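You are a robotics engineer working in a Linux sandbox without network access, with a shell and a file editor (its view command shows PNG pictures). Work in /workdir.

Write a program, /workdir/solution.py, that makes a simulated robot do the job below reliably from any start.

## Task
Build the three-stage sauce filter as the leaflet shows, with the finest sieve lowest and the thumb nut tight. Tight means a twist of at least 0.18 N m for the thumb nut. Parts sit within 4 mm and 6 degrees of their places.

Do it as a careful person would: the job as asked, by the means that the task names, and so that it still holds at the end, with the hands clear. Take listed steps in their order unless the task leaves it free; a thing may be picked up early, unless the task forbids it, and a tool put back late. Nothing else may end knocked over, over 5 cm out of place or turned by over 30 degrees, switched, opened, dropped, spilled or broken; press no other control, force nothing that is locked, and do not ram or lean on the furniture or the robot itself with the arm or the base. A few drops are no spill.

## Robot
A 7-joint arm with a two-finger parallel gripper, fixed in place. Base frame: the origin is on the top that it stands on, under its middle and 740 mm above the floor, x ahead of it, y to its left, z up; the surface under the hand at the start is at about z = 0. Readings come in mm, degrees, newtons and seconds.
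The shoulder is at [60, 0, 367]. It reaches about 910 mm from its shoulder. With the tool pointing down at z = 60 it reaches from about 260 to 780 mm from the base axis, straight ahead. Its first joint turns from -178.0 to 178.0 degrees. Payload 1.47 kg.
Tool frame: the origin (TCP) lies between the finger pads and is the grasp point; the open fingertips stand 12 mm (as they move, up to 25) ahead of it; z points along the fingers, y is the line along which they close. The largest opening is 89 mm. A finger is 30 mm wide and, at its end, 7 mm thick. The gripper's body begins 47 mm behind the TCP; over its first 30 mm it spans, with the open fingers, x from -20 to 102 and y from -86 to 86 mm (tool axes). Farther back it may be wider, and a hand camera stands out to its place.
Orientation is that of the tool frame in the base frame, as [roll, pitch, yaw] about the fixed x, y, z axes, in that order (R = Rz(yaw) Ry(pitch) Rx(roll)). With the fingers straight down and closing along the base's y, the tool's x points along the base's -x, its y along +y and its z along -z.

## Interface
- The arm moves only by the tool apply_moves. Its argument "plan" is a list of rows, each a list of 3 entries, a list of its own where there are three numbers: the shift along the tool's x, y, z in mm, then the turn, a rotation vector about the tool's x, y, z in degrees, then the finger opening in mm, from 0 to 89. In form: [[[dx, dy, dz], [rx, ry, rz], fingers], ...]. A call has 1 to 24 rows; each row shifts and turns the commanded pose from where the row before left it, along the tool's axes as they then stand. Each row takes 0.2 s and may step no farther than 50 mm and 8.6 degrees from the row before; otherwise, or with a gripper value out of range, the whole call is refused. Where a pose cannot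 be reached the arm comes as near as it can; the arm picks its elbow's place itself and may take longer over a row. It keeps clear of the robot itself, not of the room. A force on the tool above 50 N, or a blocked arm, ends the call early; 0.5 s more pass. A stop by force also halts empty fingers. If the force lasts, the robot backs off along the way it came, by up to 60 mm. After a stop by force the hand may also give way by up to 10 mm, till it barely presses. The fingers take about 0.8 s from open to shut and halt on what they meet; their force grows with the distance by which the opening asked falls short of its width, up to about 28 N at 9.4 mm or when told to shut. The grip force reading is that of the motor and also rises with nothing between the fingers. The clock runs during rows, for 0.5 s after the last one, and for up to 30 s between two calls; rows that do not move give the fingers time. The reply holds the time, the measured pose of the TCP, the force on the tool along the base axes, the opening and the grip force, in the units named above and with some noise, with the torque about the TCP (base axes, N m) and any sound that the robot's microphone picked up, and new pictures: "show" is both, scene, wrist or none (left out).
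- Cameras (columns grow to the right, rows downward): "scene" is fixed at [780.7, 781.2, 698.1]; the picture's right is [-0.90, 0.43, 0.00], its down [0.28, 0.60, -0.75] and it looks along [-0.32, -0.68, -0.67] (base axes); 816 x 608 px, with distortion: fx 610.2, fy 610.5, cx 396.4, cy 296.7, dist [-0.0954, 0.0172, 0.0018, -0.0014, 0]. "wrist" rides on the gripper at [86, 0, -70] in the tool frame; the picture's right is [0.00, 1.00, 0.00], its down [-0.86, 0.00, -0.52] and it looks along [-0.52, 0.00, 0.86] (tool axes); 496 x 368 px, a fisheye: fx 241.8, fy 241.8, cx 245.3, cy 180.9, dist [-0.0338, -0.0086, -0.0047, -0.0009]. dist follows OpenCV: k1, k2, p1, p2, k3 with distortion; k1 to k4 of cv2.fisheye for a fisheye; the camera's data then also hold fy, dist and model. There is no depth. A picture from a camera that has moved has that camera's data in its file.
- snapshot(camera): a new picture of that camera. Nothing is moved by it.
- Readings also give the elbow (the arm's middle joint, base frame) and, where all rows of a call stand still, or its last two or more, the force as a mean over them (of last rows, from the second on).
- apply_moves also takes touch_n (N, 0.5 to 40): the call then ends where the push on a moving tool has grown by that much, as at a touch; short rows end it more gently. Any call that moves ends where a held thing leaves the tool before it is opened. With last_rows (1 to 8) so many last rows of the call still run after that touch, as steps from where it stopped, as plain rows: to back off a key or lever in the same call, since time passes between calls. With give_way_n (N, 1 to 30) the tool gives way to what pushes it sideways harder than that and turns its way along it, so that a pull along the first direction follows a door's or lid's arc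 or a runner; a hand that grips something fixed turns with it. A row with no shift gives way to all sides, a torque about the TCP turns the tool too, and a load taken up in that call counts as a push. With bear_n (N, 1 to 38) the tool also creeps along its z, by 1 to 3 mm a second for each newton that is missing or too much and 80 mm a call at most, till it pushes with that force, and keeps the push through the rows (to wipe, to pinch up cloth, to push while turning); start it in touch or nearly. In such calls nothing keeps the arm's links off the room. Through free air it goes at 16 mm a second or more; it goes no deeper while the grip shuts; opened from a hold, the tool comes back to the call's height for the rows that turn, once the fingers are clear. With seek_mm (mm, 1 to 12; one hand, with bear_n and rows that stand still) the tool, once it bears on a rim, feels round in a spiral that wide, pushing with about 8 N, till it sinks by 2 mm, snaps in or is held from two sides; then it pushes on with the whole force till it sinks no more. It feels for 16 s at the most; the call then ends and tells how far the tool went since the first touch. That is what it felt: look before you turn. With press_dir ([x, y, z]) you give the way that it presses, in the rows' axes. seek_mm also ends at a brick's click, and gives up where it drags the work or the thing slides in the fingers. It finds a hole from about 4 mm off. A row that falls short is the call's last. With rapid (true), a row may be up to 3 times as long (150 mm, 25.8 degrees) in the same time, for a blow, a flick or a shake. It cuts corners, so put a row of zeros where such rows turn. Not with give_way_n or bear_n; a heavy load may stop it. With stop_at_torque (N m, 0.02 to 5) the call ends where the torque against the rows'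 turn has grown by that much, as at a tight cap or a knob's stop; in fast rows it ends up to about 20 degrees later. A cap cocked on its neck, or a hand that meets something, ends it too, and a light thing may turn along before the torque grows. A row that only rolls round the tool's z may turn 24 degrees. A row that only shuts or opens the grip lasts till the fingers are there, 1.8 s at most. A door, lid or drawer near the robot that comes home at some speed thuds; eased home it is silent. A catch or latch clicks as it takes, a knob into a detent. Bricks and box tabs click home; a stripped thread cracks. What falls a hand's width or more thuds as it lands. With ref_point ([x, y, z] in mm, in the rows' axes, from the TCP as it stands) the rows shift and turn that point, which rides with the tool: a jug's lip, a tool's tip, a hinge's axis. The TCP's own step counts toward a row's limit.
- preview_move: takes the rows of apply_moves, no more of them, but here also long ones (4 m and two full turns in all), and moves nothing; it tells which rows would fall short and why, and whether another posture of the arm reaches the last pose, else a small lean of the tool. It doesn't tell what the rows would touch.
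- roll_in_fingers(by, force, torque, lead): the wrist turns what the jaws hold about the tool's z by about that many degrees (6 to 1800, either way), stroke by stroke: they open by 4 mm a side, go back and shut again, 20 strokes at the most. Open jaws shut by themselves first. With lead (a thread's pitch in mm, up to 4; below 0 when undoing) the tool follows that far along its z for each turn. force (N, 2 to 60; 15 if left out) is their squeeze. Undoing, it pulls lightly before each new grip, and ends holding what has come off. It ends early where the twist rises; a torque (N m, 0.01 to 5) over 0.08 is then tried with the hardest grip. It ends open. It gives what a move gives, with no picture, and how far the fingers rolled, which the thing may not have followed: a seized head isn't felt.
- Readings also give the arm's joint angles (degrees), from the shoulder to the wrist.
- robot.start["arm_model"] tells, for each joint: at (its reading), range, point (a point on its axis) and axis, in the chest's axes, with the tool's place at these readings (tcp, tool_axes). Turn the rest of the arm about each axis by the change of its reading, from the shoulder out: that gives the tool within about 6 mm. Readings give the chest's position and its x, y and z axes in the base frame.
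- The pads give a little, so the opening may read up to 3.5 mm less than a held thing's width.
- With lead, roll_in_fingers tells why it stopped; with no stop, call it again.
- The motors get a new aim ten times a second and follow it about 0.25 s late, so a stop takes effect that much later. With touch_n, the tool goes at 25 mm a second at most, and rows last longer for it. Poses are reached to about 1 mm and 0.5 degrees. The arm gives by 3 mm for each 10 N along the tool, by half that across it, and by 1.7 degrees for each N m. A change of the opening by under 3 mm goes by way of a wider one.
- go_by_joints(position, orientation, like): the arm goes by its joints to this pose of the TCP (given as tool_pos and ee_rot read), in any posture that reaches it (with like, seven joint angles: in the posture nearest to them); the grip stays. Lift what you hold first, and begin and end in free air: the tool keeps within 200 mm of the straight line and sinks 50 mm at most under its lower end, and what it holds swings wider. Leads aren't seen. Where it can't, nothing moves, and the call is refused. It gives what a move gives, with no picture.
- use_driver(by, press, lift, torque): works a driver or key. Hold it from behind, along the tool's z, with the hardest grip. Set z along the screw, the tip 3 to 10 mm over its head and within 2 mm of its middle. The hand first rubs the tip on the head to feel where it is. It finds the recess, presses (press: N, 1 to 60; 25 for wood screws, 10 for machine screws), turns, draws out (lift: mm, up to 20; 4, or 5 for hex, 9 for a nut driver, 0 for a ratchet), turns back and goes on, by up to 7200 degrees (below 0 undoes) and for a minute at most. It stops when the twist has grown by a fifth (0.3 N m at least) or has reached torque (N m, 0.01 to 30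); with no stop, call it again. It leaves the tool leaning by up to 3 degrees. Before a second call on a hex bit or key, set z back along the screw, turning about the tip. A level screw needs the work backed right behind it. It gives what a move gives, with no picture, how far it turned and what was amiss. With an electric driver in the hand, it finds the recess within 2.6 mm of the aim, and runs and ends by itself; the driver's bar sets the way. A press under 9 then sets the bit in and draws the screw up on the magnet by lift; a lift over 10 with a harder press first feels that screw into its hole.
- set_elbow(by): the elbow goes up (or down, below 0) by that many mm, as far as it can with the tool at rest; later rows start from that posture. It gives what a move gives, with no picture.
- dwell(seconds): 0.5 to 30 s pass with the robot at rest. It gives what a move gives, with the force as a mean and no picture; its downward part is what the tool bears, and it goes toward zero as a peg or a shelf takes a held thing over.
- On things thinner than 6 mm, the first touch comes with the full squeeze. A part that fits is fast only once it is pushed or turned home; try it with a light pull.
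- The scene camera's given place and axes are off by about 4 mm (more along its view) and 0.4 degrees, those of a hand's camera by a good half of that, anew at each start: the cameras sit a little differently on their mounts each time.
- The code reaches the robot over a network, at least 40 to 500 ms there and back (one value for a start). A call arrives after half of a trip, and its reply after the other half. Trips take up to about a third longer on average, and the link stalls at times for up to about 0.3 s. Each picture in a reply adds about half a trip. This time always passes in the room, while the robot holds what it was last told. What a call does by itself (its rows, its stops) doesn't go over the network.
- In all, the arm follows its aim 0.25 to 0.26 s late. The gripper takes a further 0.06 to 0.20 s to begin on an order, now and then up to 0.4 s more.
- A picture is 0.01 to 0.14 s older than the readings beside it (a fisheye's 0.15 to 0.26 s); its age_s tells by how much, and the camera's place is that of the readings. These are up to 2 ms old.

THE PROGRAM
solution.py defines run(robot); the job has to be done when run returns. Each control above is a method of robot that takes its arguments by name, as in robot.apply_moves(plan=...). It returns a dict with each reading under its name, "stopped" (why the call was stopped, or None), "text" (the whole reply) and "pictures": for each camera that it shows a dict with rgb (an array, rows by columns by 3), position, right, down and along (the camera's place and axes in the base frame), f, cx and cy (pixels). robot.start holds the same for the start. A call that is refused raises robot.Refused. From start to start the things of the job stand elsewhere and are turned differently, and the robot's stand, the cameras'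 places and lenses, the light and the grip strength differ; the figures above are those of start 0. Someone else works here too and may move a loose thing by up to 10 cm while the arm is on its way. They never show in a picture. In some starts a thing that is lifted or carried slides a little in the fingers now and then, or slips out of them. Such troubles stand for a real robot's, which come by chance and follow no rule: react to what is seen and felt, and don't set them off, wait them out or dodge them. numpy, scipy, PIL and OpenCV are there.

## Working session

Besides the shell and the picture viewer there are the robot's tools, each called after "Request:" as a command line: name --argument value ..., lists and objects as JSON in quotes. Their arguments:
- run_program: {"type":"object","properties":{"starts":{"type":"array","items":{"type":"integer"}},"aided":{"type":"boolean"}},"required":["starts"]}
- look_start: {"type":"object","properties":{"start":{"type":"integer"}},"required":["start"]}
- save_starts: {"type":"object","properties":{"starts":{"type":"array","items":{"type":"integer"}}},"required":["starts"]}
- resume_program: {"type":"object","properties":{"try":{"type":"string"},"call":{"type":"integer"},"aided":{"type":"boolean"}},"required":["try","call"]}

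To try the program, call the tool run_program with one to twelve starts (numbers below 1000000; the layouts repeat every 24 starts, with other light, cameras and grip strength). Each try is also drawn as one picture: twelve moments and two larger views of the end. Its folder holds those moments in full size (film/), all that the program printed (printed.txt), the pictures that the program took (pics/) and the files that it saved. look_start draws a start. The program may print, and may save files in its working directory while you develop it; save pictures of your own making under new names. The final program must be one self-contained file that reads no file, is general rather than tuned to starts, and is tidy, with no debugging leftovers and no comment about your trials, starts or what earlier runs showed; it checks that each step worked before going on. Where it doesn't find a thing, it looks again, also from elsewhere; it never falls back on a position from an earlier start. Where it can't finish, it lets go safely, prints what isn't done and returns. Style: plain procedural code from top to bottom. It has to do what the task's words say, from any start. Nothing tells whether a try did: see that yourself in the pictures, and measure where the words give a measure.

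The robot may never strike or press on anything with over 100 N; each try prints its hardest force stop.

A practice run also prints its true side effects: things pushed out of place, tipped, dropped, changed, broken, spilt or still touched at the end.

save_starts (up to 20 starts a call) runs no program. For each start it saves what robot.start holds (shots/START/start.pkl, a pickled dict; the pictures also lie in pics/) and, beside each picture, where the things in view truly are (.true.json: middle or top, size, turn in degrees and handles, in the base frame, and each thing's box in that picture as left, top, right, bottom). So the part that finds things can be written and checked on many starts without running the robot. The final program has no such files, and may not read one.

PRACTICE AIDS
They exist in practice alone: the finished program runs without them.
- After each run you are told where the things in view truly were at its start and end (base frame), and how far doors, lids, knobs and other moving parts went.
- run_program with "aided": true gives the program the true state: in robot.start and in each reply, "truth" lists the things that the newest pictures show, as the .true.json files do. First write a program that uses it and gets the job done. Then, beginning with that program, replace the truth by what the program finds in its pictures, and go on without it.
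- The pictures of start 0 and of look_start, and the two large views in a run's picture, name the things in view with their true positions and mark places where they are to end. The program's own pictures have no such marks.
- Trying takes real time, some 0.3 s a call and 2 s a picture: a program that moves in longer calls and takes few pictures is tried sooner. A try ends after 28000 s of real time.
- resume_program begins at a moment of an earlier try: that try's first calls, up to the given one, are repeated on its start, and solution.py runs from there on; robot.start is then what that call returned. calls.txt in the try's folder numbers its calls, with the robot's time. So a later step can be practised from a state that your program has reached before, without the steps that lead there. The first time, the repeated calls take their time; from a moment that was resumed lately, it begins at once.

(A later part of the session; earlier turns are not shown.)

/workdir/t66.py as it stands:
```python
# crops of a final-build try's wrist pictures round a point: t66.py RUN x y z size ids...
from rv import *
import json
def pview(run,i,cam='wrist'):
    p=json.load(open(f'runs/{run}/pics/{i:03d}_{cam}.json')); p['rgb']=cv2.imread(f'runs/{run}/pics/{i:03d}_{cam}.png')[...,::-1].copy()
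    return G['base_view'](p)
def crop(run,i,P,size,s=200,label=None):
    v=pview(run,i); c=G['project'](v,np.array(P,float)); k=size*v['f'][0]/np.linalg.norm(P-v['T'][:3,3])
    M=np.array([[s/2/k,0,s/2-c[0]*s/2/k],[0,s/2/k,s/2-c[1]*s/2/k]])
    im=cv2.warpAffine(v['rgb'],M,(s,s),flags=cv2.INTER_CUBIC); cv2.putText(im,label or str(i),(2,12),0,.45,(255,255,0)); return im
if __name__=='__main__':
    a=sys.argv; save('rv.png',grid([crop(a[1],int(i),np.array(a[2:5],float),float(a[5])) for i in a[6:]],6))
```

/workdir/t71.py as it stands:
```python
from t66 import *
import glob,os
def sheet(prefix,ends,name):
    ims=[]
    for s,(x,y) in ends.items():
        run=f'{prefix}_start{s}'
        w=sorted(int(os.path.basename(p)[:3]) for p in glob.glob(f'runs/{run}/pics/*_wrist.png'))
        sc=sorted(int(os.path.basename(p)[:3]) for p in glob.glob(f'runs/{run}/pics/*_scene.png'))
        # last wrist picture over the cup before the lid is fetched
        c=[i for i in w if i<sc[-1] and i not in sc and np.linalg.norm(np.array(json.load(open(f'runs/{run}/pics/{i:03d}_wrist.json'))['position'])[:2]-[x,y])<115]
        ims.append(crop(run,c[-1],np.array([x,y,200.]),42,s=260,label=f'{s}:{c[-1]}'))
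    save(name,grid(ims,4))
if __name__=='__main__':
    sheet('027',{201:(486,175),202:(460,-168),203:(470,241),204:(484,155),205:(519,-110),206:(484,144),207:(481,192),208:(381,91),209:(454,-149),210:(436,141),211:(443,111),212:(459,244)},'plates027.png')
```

View /workdir/my/plates.png

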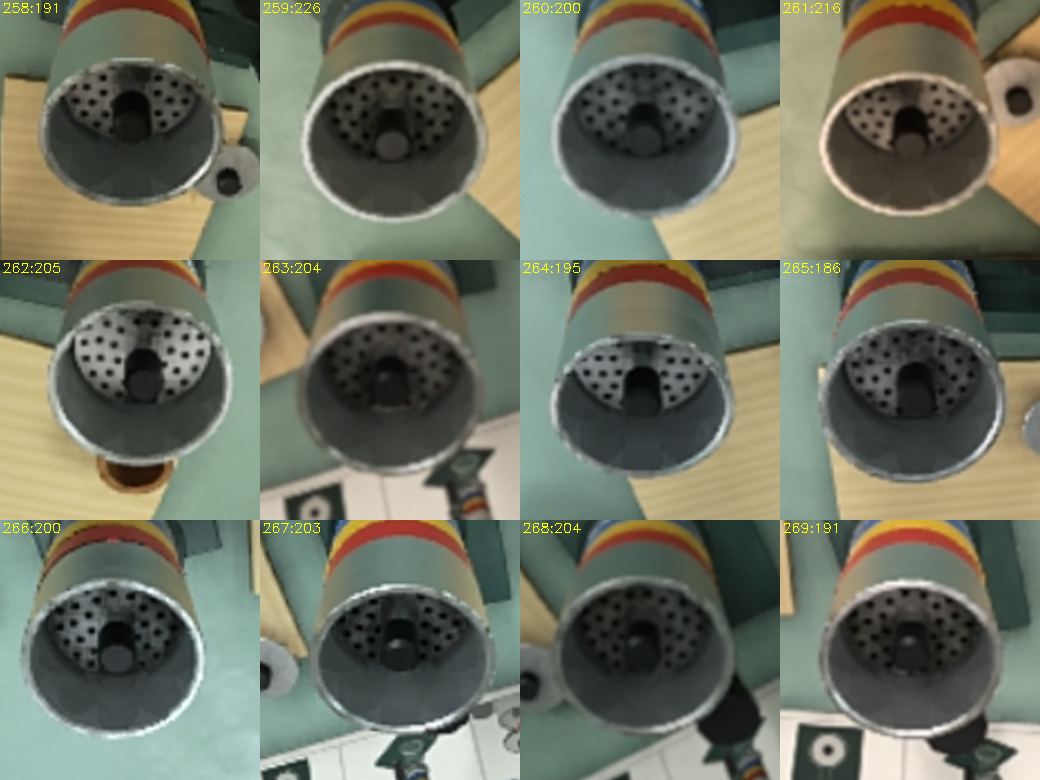

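View /workdir/runs/036_start259/film.png

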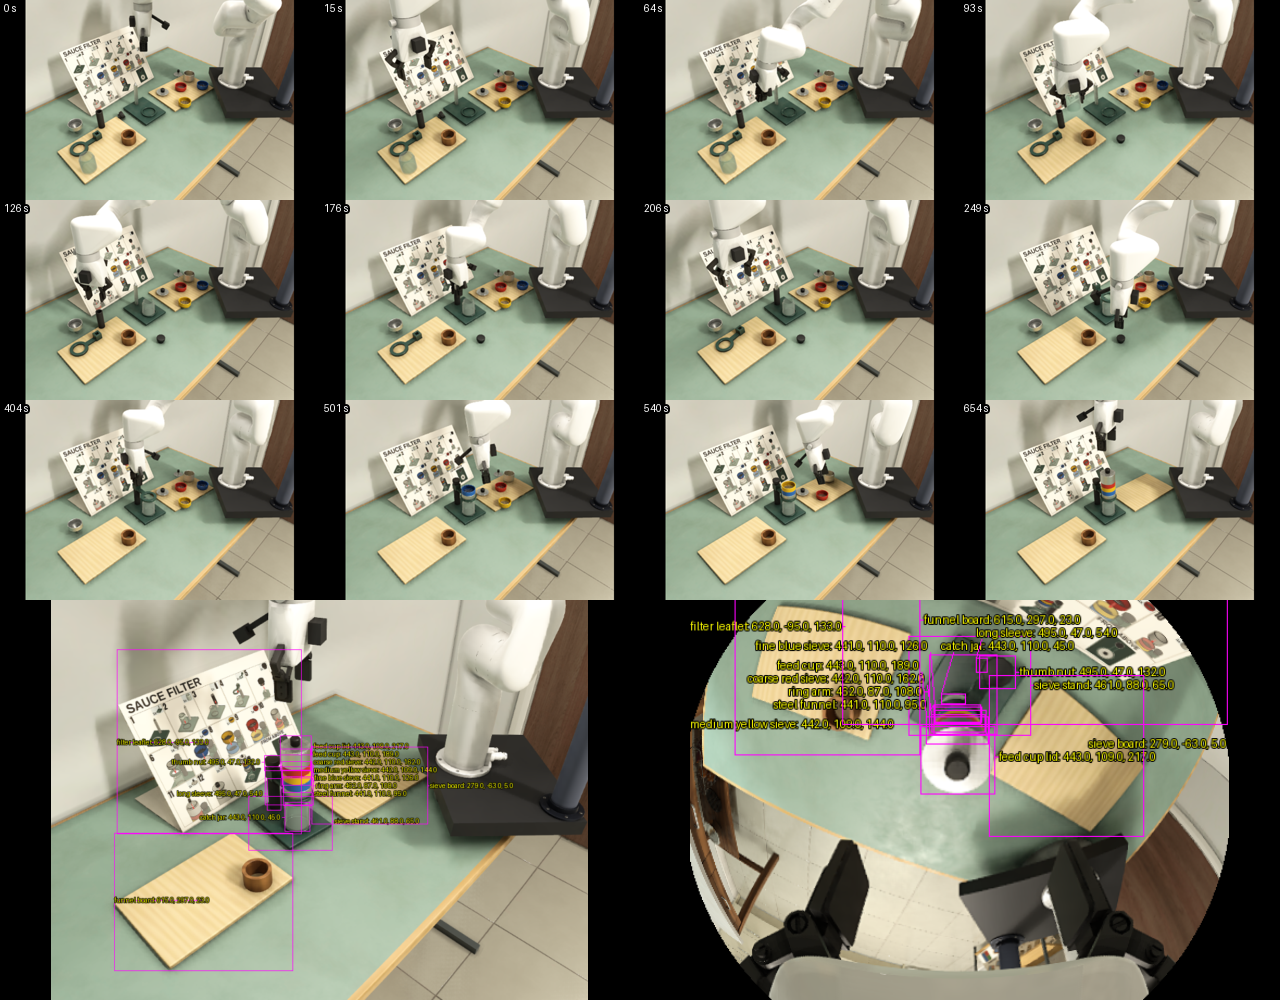

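Request:
run_program --starts '[270,271,272,273,274,275,276,277,278,279,280,281]'

```text
start 270: the program ran to its end; ended at 630 s after 200 calls; force stops 0; side effects: none; picture: runs/037_start270/film.png
truly, at the start (base frame, mm): sieve stand middle [536.0, 202.0, 65.0], turned -140.0 degrees; catch jar middle [714.0, 474.0, 42.0], turned -135.0 degrees; long sleeve middle [704.0, 222.0, 41.0], turned 116.0 degrees; ring arm middle [747.0, 369.0, 23.0], turned 135.0 degrees; steel funnel middle [587.0, 347.0, 38.0], turned -135.0 degrees; fine blue sieve middle [240.0, -31.0, 23.0], turned -123.0 degrees; medium yellow sieve middle [307.0, 94.0, 23.0], turned 130.0 degrees; coarse red sieve middle [389.0, -141.0, 13.0], turned -9.0 degrees; feed cup middle [319.0, -83.0, 32.0], turned -123.0 degrees; splash plate middle [422.0, -19.0, 26.0], turned 29.0 degrees; feed cup lid middle [421.0, 72.0, 24.0], turned -123.0 degrees; thumb nut middle [506.0, 59.0, 15.0], turned 4.0 degrees; filter leaflet middle [682.0, -16.0, 133.0], turned -140.0 degrees; sieve board middle [337.0, 16.0, 5.0], turned -123.0 degrees
truly, at the end (base frame, mm): sieve stand middle [536.0, 199.0, 65.0], turned -142.0 degrees; catch jar middle [517.0, 224.0, 45.0], turned -127.0 degrees; long sleeve middle [568.0, 158.0, 54.0], turned 116.0 degrees; ring arm middle [537.0, 199.0, 108.0], turned -142.0 degrees; steel funnel middle [520.0, 223.0, 95.0], turned -129.0 degrees; fine blue sieve middle [519.0, 223.0, 126.0], turned -116.0 degrees; medium yellow sieve middle [518.0, 223.0, 144.0], turned 123.0 degrees; coarse red sieve middle [518.0, 224.0, 162.0], turned 57.0 degrees; feed cup middle [517.0, 224.0, 189.0], turned -86.0 degrees; feed cup lid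 middle [517.0, 224.0, 217.0], turned -116.0 degrees; thumb nut middle [569.0, 158.0, 132.0], turned -63.0 degrees; filter leaflet middle [682.0, -16.0, 133.0], turned -140.0 degrees; funnel board middle [686.0, 368.0, 23.0], turned -135.0 degrees; sieve board middle [337.0, 16.0, 5.0], turned -123.0 degrees
The filter is built and the thumb nut is tight.

start 271: the program ran to its end; ended at 615 s after 224 calls; force stops 0; side effects: none; picture: runs/037_start271/film.png
truly, at the start (base frame, mm): sieve stand middle [457.0, 145.0, 65.0], turned 48.0 degrees; catch jar middle [643.0, 403.0, 42.0], turned -135.0 degrees; long sleeve middle [652.0, 170.0, 41.0], turned 100.0 degrees; ring arm middle [742.0, 262.0, 20.0], turned 125.0 degrees; steel funnel middle [516.0, 276.0, 38.0], turned -135.0 degrees; fine blue sieve middle [355.0, -162.0, 13.0], turned 175.0 degrees; medium yellow sieve middle [236.0, 103.0, 13.0], turned -120.0 degrees; coarse red sieve middle [216.0, -6.0, 23.0], turned 1.0 degrees; feed cup middle [204.0, -186.0, 28.0], turned 16.0 degrees; splash plate middle [288.0, -105.0, 26.0], turned -90.0 degrees; feed cup lid middle [406.0, -55.0, 22.0], turned 151.0 degrees; thumb nut middle [578.0, 200.0, 22.0], turned -135.0 degrees; filter leaflet middle [670.0, -53.0, 133.0], turned -132.0 degrees; sieve board middle [276.0, -42.0, 5.0], turned -135.0 degrees
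truly, at the end (base frame, mm): sieve stand middle [456.0, 145.0, 65.0], turned 49.0 degrees; catch jar middle [479.0, 125.0, 45.0], turned -83.0 degrees; long sleeve middle [417.0, 180.0, 54.0], turned 125.0 degrees; ring arm middle [456.0, 145.0, 108.0], turned 48.0 degrees; steel funnel middle [479.0, 124.0, 95.0], turned -162.0 degrees; fine blue sieve middle [479.0, 124.0, 126.0], turned -151.0 degrees; medium yellow sieve middle [479.0, 124.0, 144.0], turned -86.0 degrees; coarse red sieve middle [479.0, 124.0, 162.0], turned 20.0 degrees; feed cup middle [480.0, 124.0, 189.0], turned 114.0 degrees; feed cup lid middle [479.0, 125.0, 217.0], turned -149.0 degrees; thumb nut middle [417.0, 179.0, 132.0], turned -7.0 degrees; filter leaflet middle [670.0, -53.0, 133.0], turned -132.0 degrees; funnel board middle [615.0, 298.0, 23.0], turned -135.0 degrees; sieve board middle [276.0, -42.0, 5.0], turned -135.0 degrees
The arm slipped out of the fingers.
The jar slipped out of the fingers.
The filter is built and the thumb nut is tight.

start 272: the program ran to its end; ended at 902 s after 277 calls; force stops 0; side effects: none; picture: runs/037_start272/film.png
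truly, at the start (base frame, mm): sieve stand middle [484.0, 238.0, 65.0], turned -132.0 degrees; catch jar middle [679.0, 509.0, 42.0], turned -135.0 degrees; long sleeve middle [580.0, 321.0, 51.0], turned 70.0 degrees; ring arm middle [798.0, 345.0, 18.0], turned 73.0 degrees; steel funnel middle [551.0, 382.0, 38.0], turned -135.0 degrees; fine blue sieve middle [371.0, -74.0, 13.0], turned -59.0 degrees; medium yellow sieve middle [338.0, 168.0, 23.0], turned -135.0 degrees; coarse red sieve middle [265.0, 86.0, 23.0], turned 36.0 degrees; feed cup middle [274.0, -30.0, 32.0], turned -135.0 degrees; splash plate middle [360.0, 53.0, 26.0], turned 90.0 degrees; feed cup lid middle [427.0, 113.0, 24.0], turned 77.0 degrees; thumb nut middle [649.0, 223.0, 17.0], turned 55.0 degrees; sieve board middle [311.0, 64.0, 5.0], turned -135.0 degrees
truly, at the end (base frame, mm): sieve stand middle [484.0, 237.0, 65.0], turned -132.0 degrees; catch jar middle [462.0, 257.0, 45.0], turned 109.0 degrees; long sleeve middle [522.0, 202.0, 54.0], turned 43.0 degrees; ring arm middle [484.0, 237.0, 108.0], turned -133.0 degrees; steel funnel middle [461.0, 258.0, 95.0], turned -147.0 degrees; fine blue sieve middle [461.0, 258.0, 126.0], turned 4.0 degrees; medium yellow sieve middle [462.0, 258.0, 144.0], turned -131.0 degrees; coarse red sieve middle [462.0, 258.0, 162.0], turned 39.0 degrees; feed cup middle [462.0, 258.0, 189.0], turned -103.0 degrees; feed cup lid middle [462.0, 258.0, 217.0], turned 64.0 degrees; thumb nut middle [523.0, 202.0, 132.0], turned -161.0 degrees; filter leaflet middle [645.0, 29.0, 133.0], turned -132.0 degrees; funnel board middle [650.0, 403.0, 23.0], turned -135.0 degrees; sieve board middle [311.0, 64.0, 5.0], turned -135.0 degrees
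The nut slipped out of the fingers.
The filter is built and the thumb nut is tight.

start 273: the program ran to its end; ended at 618 s after 195 calls; force stops 0; side effects: none; picture: runs/037_start273/film.png
truly, at the start (base frame, mm): sieve stand middle [506.0, 157.0, 65.0], turned -140.0 degrees; catch jar middle [679.0, 439.0, 42.0], turned -135.0 degrees; long sleeve middle [615.0, 375.0, 51.0], turned -135.0 degrees; ring arm middle [785.0, 331.0, 23.0], turned 47.0 degrees; steel funnel middle [654.0, 190.0, 26.0], turned 134.0 degrees; fine blue sieve middle [205.0, -38.0, 23.0], turned -138.0 degrees; medium yellow sieve middle [390.0, 73.0, 23.0], turned 177.0 degrees; coarse red sieve middle [255.0, 31.0, 23.0], turned -40.0 degrees; feed cup middle [369.0, -119.0, 27.0], turned -34.0 degrees; splash plate middle [340.0, -23.0, 26.0], turned -159.0 degrees; feed cup lid middle [448.0, -15.0, 24.0], turned -26.0 degrees; thumb nut middle [588.0, 236.0, 22.0], turned -46.0 degrees; sieve board middle [311.0, -17.0, 5.0], turned -138.0 degrees; filter leaflet middle [694.0, -3.0, 133.0], turned -132.0 degrees
truly, at the end (base frame, mm): sieve stand middle [506.0, 157.0, 65.0], turned -141.0 degrees; catch jar middle [487.0, 179.0, 45.0], turned 107.0 degrees; long sleeve middle [539.0, 115.0, 54.0], turned -141.0 degrees; ring arm middle [507.0, 156.0, 108.0], turned -141.0 degrees; steel funnel middle [488.0, 181.0, 95.0], turned 143.0 degrees; fine blue sieve middle [488.0, 180.0, 126.0], turned -84.0 degrees; medium yellow sieve middle [488.0, 181.0, 144.0], turned -173.0 degrees; coarse red sieve middle [488.0, 181.0, 162.0], turned -30.0 degrees; feed cup middle [488.0, 182.0, 189.0], turned 33.0 degrees; feed cup lid middle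 [488.0, 181.0, 217.0], turned -2.0 degrees; thumb nut middle [540.0, 116.0, 132.0], turned 9.0 degrees; filter leaflet middle [694.0, -3.0, 133.0], turned -132.0 degrees; funnel board middle [650.0, 333.0, 23.0], turned -135.0 degrees; sieve board middle [311.0, -17.0, 5.0], turned -138.0 degrees
The filter is built and the thumb nut is tight.

start 274: the program ran to its end; ended at 693 s after 218 calls; force stops 0; side effects: none; picture: runs/037_start274/film.png
truly, at the start (base frame, mm): sieve stand middle [483.0, -147.0, 65.0], turned -45.0 degrees; catch jar middle [199.0, 70.0, 42.0], turned -47.0 degrees; long sleeve middle [428.0, -107.0, 24.0], turned 41.0 degrees; ring arm middle [300.0, 149.0, 23.0], turned 40.0 degrees; steel funnel middle [378.0, 63.0, 36.0], turned -42.0 degrees; fine blue sieve middle [670.0, -430.0, 23.0], turned -45.0 degrees; medium yellow sieve middle [539.0, -299.0, 23.0], turned -45.0 degrees; coarse red sieve middle [604.0, -364.0, 23.0], turned -45.0 degrees; feed cup middle [785.0, -310.0, 28.0], turned 1.0 degrees; splash plate middle [698.0, -261.0, 26.0], turned 83.0 degrees; feed cup lid middle [628.0, -168.0, 21.0], turned 20.0 degrees; thumb nut middle [466.0, -27.0, 15.0], turned -135.0 degrees
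truly, at the end (base frame, mm): sieve stand middle [482.0, -146.0, 65.0], turned -44.0 degrees; catch jar middle [460.0, -169.0, 45.0], turned -121.0 degrees; long sleeve middle [519.0, -109.0, 54.0], turned -147.0 degrees; ring arm middle [482.0, -146.0, 108.0], turned -44.0 degrees; steel funnel middle [461.0, -167.0, 95.0], turned -71.0 degrees; fine blue sieve middle [461.0, -166.0, 126.0], turned -16.0 degrees; medium yellow sieve middle [461.0, -167.0, 144.0], turned -45.0 degrees; coarse red sieve middle [461.0, -167.0, 162.0], turned -30.0 degrees; feed cup middle [461.0, -168.0, 189.0], turned 131.0 degrees; feed cup lid middle [462.0, -168.0, 217.0], turned 69.0 degrees; thumb nut middle [519.0, -109.0, 132.0], turned -21.0 degrees; filter leaflet middle [700.0, 28.0, 133.0], turned -44.0 degrees; sieve board middle [643.0, -325.0, 5.0], turned -45.0 degrees; funnel board middle [304.0, 37.0, 23.0], turned -47.0 degrees
The filter is built and the thumb nut is tight.

start 275: the program ran to its end; ended at 628 s after 219 calls; force stops 0; side effects: none; picture: runs/037_start275/film.png
truly, at the start (base frame, mm): sieve stand middle [490.0, 225.0, 65.0], turned -135.0 degrees; catch jar middle [679.0, 509.0, 42.0], turned -135.0 degrees; long sleeve middle [524.0, 244.0, 26.0], turned 151.0 degrees; ring arm middle [712.0, 404.0, 23.0], turned 135.0 degrees; steel funnel middle [551.0, 382.0, 38.0], turned -135.0 degrees; fine blue sieve middle [223.0, 52.0, 23.0], turned -136.0 degrees; medium yellow sieve middle [257.0, 206.0, 13.0], turned -86.0 degrees; coarse red sieve middle [290.0, 117.0, 23.0], turned -136.0 degrees; feed cup middle [328.0, -22.0, 32.0], turned 7.0 degrees; splash plate middle [427.0, 46.0, 26.0], turned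 -174.0 degrees; feed cup lid middle [388.0, 150.0, 24.0], turned -77.0 degrees; thumb nut middle [631.0, 232.0, 12.0], turned 48.0 degrees
truly, at the end (base frame, mm): sieve stand middle [490.0, 223.0, 65.0], turned -135.0 degrees; catch jar middle [468.0, 243.0, 45.0], turned 120.0 degrees; long sleeve middle [526.0, 186.0, 54.0], turned 26.0 degrees; ring arm middle [490.0, 222.0, 108.0], turned -136.0 degrees; steel funnel middle [469.0, 245.0, 95.0], turned -122.0 degrees; fine blue sieve middle [469.0, 245.0, 126.0], turned -153.0 degrees; medium yellow sieve middle [469.0, 245.0, 144.0], turned -86.0 degrees; coarse red sieve middle [469.0, 245.0, 162.0], turned -137.0 degrees; feed cup middle [468.0, 246.0, 189.0], turned 17.0 degrees; feed cup lid middle [469.0, 245.0, 217.0], turned -95.0 degrees; thumb nut middle [527.0, 185.0, 132.0], turned 19.0 degrees; filter leaflet middle [659.0, 11.0, 133.0], turned -131.0 degrees; sieve board middle [328.0, 77.0, 5.0], turned -136.0 degrees; funnel board middle [650.0, 403.0, 23.0], turned -135.0 degrees
The filter is built and the thumb nut is tight.

start 276: the program ran to its end; ended at 570 s after 193 calls; force stops 0; side effects: none; picture: runs/037_start276/film.png
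truly, at the start (base frame, mm): sieve stand middle [510.0, 142.0, 65.0], turned -119.0 degrees; catch jar middle [679.0, 439.0, 42.0], turned -135.0 degrees; long sleeve middle [615.0, 375.0, 51.0], turned -135.0 degrees; ring arm middle [712.0, 333.0, 23.0], turned 135.0 degrees; steel funnel middle [551.0, 311.0, 38.0], turned -135.0 degrees; fine blue sieve middle [205.0, -37.0, 23.0], turned -141.0 degrees; medium yellow sieve middle [349.0, 81.0, 23.0], turned -141.0 degrees; coarse red sieve middle [286.0, 0.0, 23.0], turned -42.0 degrees; feed cup middle [273.0, -154.0, 32.0], turned 122.0 degrees; splash plate middle [318.0, -81.0, 26.0], turned 71.0 degrees; feed cup lid middle [420.0, -28.0, 24.0], turned -136.0 degrees; thumb nut middle [701.0, 223.0, 12.0], turned 37.0 degrees; filter leaflet middle [666.0, -36.0, 133.0], turned -132.0 degrees; sieve board middle [312.0, -20.0, 5.0], turned -141.0 degrees
truly, at the end (base frame, mm): sieve stand middle [509.0, 140.0, 65.0], turned -121.0 degrees; catch jar middle [484.0, 156.0, 45.0], turned 104.0 degrees; long sleeve middle [554.0, 112.0, 54.0], turned -154.0 degrees; ring arm middle [510.0, 140.0, 108.0], turned -121.0 degrees; steel funnel middle [485.0, 156.0, 95.0], turned -151.0 degrees; fine blue sieve middle [485.0, 156.0, 126.0], turned -112.0 degrees; medium yellow sieve middle [485.0, 157.0, 144.0], turned -111.0 degrees; coarse red sieve middle [486.0, 157.0, 162.0], turned -28.0 degrees; feed cup middle [485.0, 157.0, 189.0], turned -164.0 degrees; feed cup lid middle [485.0, 156.0, 217.0], turned -107.0 degrees; thumb nut middle [554.0, 113.0, 132.0], turned -69.0 degrees; filter leaflet middle [666.0, -36.0, 133.0], turned -132.0 degrees; funnel board middle [650.0, 333.0, 23.0], turned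 -135.0 degrees; sieve board middle [312.0, -20.0, 5.0], turned -141.0 degrees
The filter is built and the thumb nut is tight.

start 277: the program ran to its end; ended at 638 s after 228 calls; force stops 0; side effects: none; picture: runs/037_start277/film.png
truly, at the start (base frame, mm): sieve stand middle [499.0, -132.0, 65.0], turned 137.0 degrees; catch jar middle [201.0, 56.0, 42.0], turned -42.0 degrees; long sleeve middle [409.0, -131.0, 24.0], turned -132.0 degrees; ring arm middle [271.0, 191.0, 23.0], turned -166.0 degrees; steel funnel middle [336.0, -64.0, 38.0], turned -42.0 degrees; fine blue sieve middle [706.0, -257.0, 23.0], turned -40.0 degrees; medium yellow sieve middle [539.0, -299.0, 23.0], turned -45.0 degrees; coarse red sieve middle [720.0, -361.0, 23.0], turned -37.0 degrees; feed cup middle [807.0, -294.0, 22.0], turned 167.0 degrees; splash plate middle [493.0, -374.0, 16.0], turned 49.0 degrees; feed cup lid middle [624.0, -187.0, 24.0], turned 66.0 degrees; thumb nut middle [423.0, 45.0, 22.0], turned 65.0 degrees; funnel board middle [308.0, 34.0, 23.0], turned -42.0 degrees; filter leaflet middle [697.0, 30.0, 133.0], turned -40.0 degrees
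truly, at the end (base frame, mm): sieve stand middle [496.0, -134.0, 65.0], turned 135.0 degrees; catch jar middle [518.0, -111.0, 45.0], turned -71.0 degrees; long sleeve middle [460.0, -171.0, 54.0], turned -3.0 degrees; ring arm middle [495.0, -134.0, 108.0], turned 135.0 degrees; steel funnel middle [517.0, -113.0, 95.0], turned -24.0 degrees; fine blue sieve middle [516.0, -112.0, 126.0], turned -25.0 degrees; medium yellow sieve middle [516.0, -112.0, 144.0], turned -14.0 degrees; coarse red sieve middle [517.0, -112.0, 162.0], turned -24.0 degrees; feed cup middle [516.0, -111.0, 189.0], turned -71.0 degrees; feed cup lid middle [516.0, -112.0, 217.0], turned 67.0 degrees; thumb nut middle [459.0, -171.0, 132.0], turned 64.0 degrees; filter leaflet middle [697.0, 30.0, 133.0], turned -40.0 degrees; funnel board middle [308.0, 34.0, 23.0], turned -42.0 degrees; sieve board middle [643.0, -325.0, 5.0], turned -45.0 degrees
The sleeve slipped out of the fingers.
The arm slipped out of the fingers.
The filter is built and the thumb nut is tight.

start 278: the program ran to its end; ended at 640 s after 223 calls; force stops 0; side effects: none; picture: runs/037_start278/film.png
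truly, at the start (base frame, mm): sieve stand middle [502.0, 131.0, 65.0], turned -124.0 degrees; catch jar middle [716.0, 237.0, 38.0], turned 5.0 degrees; long sleeve middle [615.0, 375.0, 51.0], turned -135.0 degrees; ring arm middle [799.0, 299.0, 20.0], turned 59.0 degrees; steel funnel middle [551.0, 311.0, 38.0], turned -135.0 degrees; fine blue sieve middle [252.0, -86.0, 23.0], turned -29.0 degrees; medium yellow sieve middle [457.0, -12.0, 19.0], turned -152.0 degrees; coarse red sieve middle [272.0, 32.0, 23.0], turned -135.0 degrees; feed cup middle [364.0, -134.0, 22.0], turned -150.0 degrees; splash plate middle [371.0, 50.0, 26.0], turned 62.0 degrees; feed cup lid middle [246.0, 129.0, 14.0], turned 18.0 degrees; thumb nut middle [607.0, 199.0, 22.0], turned -37.0 degrees; filter leaflet middle [706.0, -4.0, 133.0], turned -133.0 degrees; sieve board middle [311.0, -7.0, 5.0], turned -135.0 degrees
truly, at the end (base frame, mm): sieve stand middle [502.0, 130.0, 65.0], turned -124.0 degrees; catch jar middle [478.0, 148.0, 45.0], turned 30.0 degrees; long sleeve middle [545.0, 100.0, 54.0], turned -175.0 degrees; ring arm middle [503.0, 130.0, 108.0], turned -125.0 degrees; steel funnel middle [479.0, 148.0, 95.0], turned -169.0 degrees; fine blue sieve middle [479.0, 149.0, 126.0], turned 11.0 degrees; medium yellow sieve middle [479.0, 150.0, 144.0], turned -26.0 degrees; coarse red sieve middle [480.0, 150.0, 162.0], turned -109.0 degrees; feed cup middle [479.0, 150.0, 189.0], turned -109.0 degrees; feed cup lid middle [480.0, 151.0, 217.0], turned 29.0 degrees; thumb nut middle [545.0, 100.0, 132.0], turned -69.0 degrees; filter leaflet middle [706.0, -4.0, 133.0], turned -133.0 degrees; sieve board middle [311.0, -7.0, 5.0], turned -135.0 degrees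; funnel board middle [650.0, 333.0, 23.0], turned -135.0 degrees
The filter is built and the thumb nut is tight.

start 279: the program ran to its end; ended at 587 s after 194 calls; force stops 0; side effects: none; picture: runs/037_start279/film.png
truly, at the start (base frame, mm): sieve stand middle [501.0, 171.0, 65.0], turned -135.0 degrees; catch jar middle [679.0, 439.0, 42.0], turned -135.0 degrees; long sleeve middle [698.0, 206.0, 41.0], turned -175.0 degrees; ring arm middle [712.0, 333.0, 23.0], turned 135.0 degrees; steel funnel middle [551.0, 311.0, 38.0], turned -135.0 degrees; fine blue sieve middle [206.0, -34.0, 23.0], turned -135.0 degrees; medium yellow sieve middle [338.0, 98.0, 23.0], turned -135.0 degrees; coarse red sieve middle [267.0, 42.0, 23.0], turned -148.0 degrees; feed cup middle [337.0, -145.0, 27.0], turned -113.0 degrees; splash plate middle [369.0, -37.0, 26.0], turned -170.0 degrees; feed cup lid middle [466.0, 3.0, 21.0], turned -36.0 degrees; thumb nut middle [757.0, 256.0, 12.0], turned 147.0 degrees; filter leaflet middle [657.0, -30.0, 133.0], turned -137.0 degrees; sieve board middle [311.0, -7.0, 5.0], turned -135.0 degrees
truly, at the end (base frame, mm): sieve stand middle [501.0, 170.0, 65.0], turned -136.0 degrees; catch jar middle [480.0, 192.0, 45.0], turned 104.0 degrees; long sleeve middle [538.0, 131.0, 54.0], turned -161.0 degrees; ring arm middle [502.0, 169.0, 108.0], turned -136.0 degrees; steel funnel middle [481.0, 192.0, 95.0], turned -150.0 degrees; fine blue sieve middle [481.0, 193.0, 126.0], turned -107.0 degrees; medium yellow sieve middle [481.0, 192.0, 144.0], turned -119.0 degrees; coarse red sieve middle [480.0, 192.0, 162.0], turned -133.0 degrees; feed cup middle [480.0, 193.0, 189.0], turned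 -33.0 degrees; feed cup lid middle [479.0, 193.0, 217.0], turned -6.0 degrees; thumb nut middle [538.0, 132.0, 132.0], turned 172.0 degrees; filter leaflet middle [657.0, -30.0, 133.0], turned -137.0 degrees; funnel board middle [651.0, 333.0, 23.0], turned -135.0 degrees; sieve board middle [311.0, -7.0, 5.0], turned -135.0 degrees
The filter is built and the thumb nut is tight.

start 280: the program ran to its end; ended at 577 s after 196 calls; force stops 0; side effects: none; picture: runs/037_start280/film.png
truly, at the start (base frame, mm): sieve stand middle [404.0, 70.0, 65.0], turned -136.0 degrees; catch jar middle [602.0, 368.0, 42.0], turned -134.0 degrees; long sleeve middle [481.0, 89.0, 24.0], turned 134.0 degrees; ring arm middle [724.0, 257.0, 20.0], turned 165.0 degrees; steel funnel middle [476.0, 239.0, 38.0], turned -134.0 degrees; fine blue sieve middle [316.0, -203.0, 13.0], turned -137.0 degrees; medium yellow sieve middle [267.0, 27.0, 23.0], turned -135.0 degrees; coarse red sieve middle [191.0, -41.0, 23.0], turned -107.0 degrees; feed cup middle [201.0, -201.0, 32.0], turned 133.0 degrees; splash plate middle [260.0, -144.0, 26.0], turned 155.0 degrees; feed cup lid middle [347.0, -66.0, 24.0], turned -59.0 degrees; thumb nut middle [566.0, 90.0, 12.0], turned 147.0 degrees; filter leaflet middle [597.0, -97.0, 133.0], turned -134.0 degrees; sieve board middle [240.0, -78.0, 5.0], turned -135.0 degrees; bored bung middle [441.0, -193.0, 761.0], turned -135.0 degrees; airlock board middle [416.0, -310.0, 765.0], turned -135.0 degrees
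truly, at the end (base frame, mm): sieve stand middle [408.0, 67.0, 65.0], turned -141.0 degrees; catch jar middle [389.0, 91.0, 45.0], turned -154.0 degrees; long sleeve middle [441.0, 27.0, 54.0], turned -95.0 degrees; ring arm middle [409.0, 67.0, 108.0], turned -142.0 degrees; steel funnel middle [389.0, 91.0, 95.0], turned -170.0 degrees; fine blue sieve middle [390.0, 92.0, 126.0], turned -83.0 degrees; medium yellow sieve middle [390.0, 92.0, 144.0], turned -115.0 degrees; coarse red sieve middle [390.0, 92.0, 162.0], turned -89.0 degrees; feed cup middle [390.0, 92.0, 189.0], turned 172.0 degrees; feed cup lid middle [389.0, 92.0, 217.0], turned -21.0 degrees; thumb nut middle [441.0, 26.0, 132.0], turned 17.0 degrees; filter leaflet middle [597.0, -97.0, 133.0], turned -134.0 degrees; sieve board middle [240.0, -78.0, 5.0], turned -135.0 degrees; funnel board middle [575.0, 261.0, 23.0], turned -134.0 degrees
The filter is built and the thumb nut is tight.

start 281: the program ran to its end; ended at 583 s after 185 calls; force stops 0; side effects: none; picture: runs/037_start281/film.png
truly, at the start (base frame, mm): sieve stand middle [476.0, -130.0, 65.0], turned -42.0 degrees; catch jar middle [198.0, 42.0, 42.0], turned -45.0 degrees; long sleeve middle [373.0, 32.0, 51.0], turned 90.0 degrees; ring arm middle [325.0, 134.0, 23.0], turned -165.0 degrees; steel funnel middle [325.0, -85.0, 38.0], turned -45.0 degrees; fine blue sieve middle [670.0, -430.0, 23.0], turned -45.0 degrees; medium yellow sieve middle [530.0, -255.0, 23.0], turned -29.0 degrees; coarse red sieve middle [570.0, -396.0, 21.0], turned -6.0 degrees; feed cup middle [788.0, -308.0, 27.0], turned 69.0 degrees; splash plate middle [680.0, -286.0, 26.0], turned -60.0 degrees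; feed cup lid middle [633.0, -164.0, 20.0], turned -126.0 degrees; thumb nut middle [439.0, -8.0, 22.0], turned 84.0 degrees; filter leaflet middle [640.0, 77.0, 133.0], turned -43.0 degrees; funnel board middle [304.0, 14.0, 23.0], turned -45.0 degrees
truly, at the end (base frame, mm): sieve stand middle [475.0, -128.0, 65.0], turned -40.0 degrees; catch jar middle [456.0, -150.0, 45.0], turned -100.0 degrees; long sleeve middle [509.0, -88.0, 54.0], turned 98.0 degrees; ring arm middle [475.0, -127.0, 108.0], turned -41.0 degrees; steel funnel middle [454.0, -151.0, 95.0], turned -9.0 degrees; fine blue sieve middle [454.0, -151.0, 126.0], turned -24.0 degrees; medium yellow sieve middle [453.0, -151.0, 144.0], turned 6.0 degrees; coarse red sieve middle [453.0, -150.0, 162.0], turned -47.0 degrees; feed cup middle [452.0, -150.0, 189.0], turned -174.0 degrees; feed cup lid middle [452.0, -149.0, 217.0], turned -170.0 degrees; thumb nut middle [509.0, -88.0, 132.0], turned -30.0 degrees; filter leaflet middle [640.0, 77.0, 133.0], turned -43.0 degrees; funnel board middle [304.0, 14.0, 23.0], turned -45.0 degrees; sieve board middle [643.0, -325.0, 5.0], turned -45.0 degrees
The filter is built and the thumb nut is tight.
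```

```bash
cd /workdir && cmp solution.py final_035.py && cmp solution.py runs/037_start281/solution.py && echo same; grep -c slipped runs/03[567]_start*/printed.txt | grep -v ':0'; grep -l "is built" runs/03[567]_start*/printed.txt | wc -l; python - <<'E'
from t71 import *
sheet('037',{270:(517,224),271:(480,124),272:(462,258),273:(488,182),274:(461,-168),275:(468,246),276:(485,157),277:(516,-111),278:(479,150),279:(480,193),280:(390,92),281:(452,-150)},'plates.png')
E
```

```text
same
runs/035_start198/printed.txt:1
runs/035_start250/printed.txt:1
runs/035_start255/printed.txt:1
runs/036_start259/printed.txt:1
runs/037_start271/printed.txt:2
runs/037_start272/printed.txt:1
runs/037_start277/printed.txt:2
36
```

View /workdir/my/plates.png

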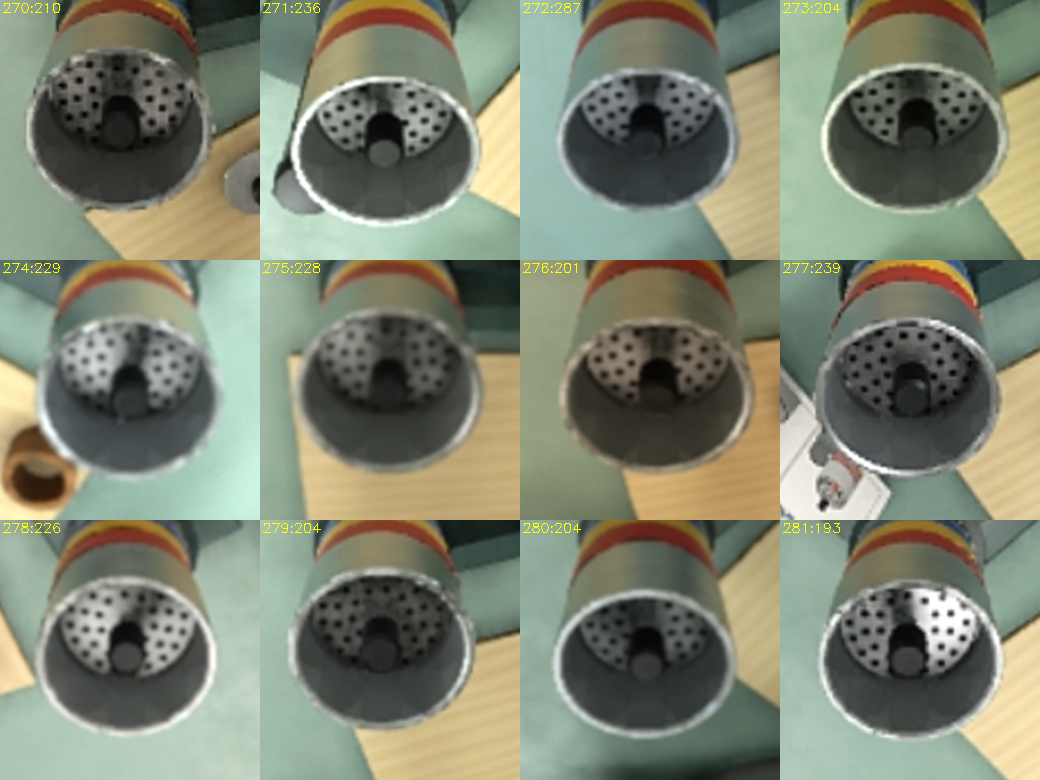

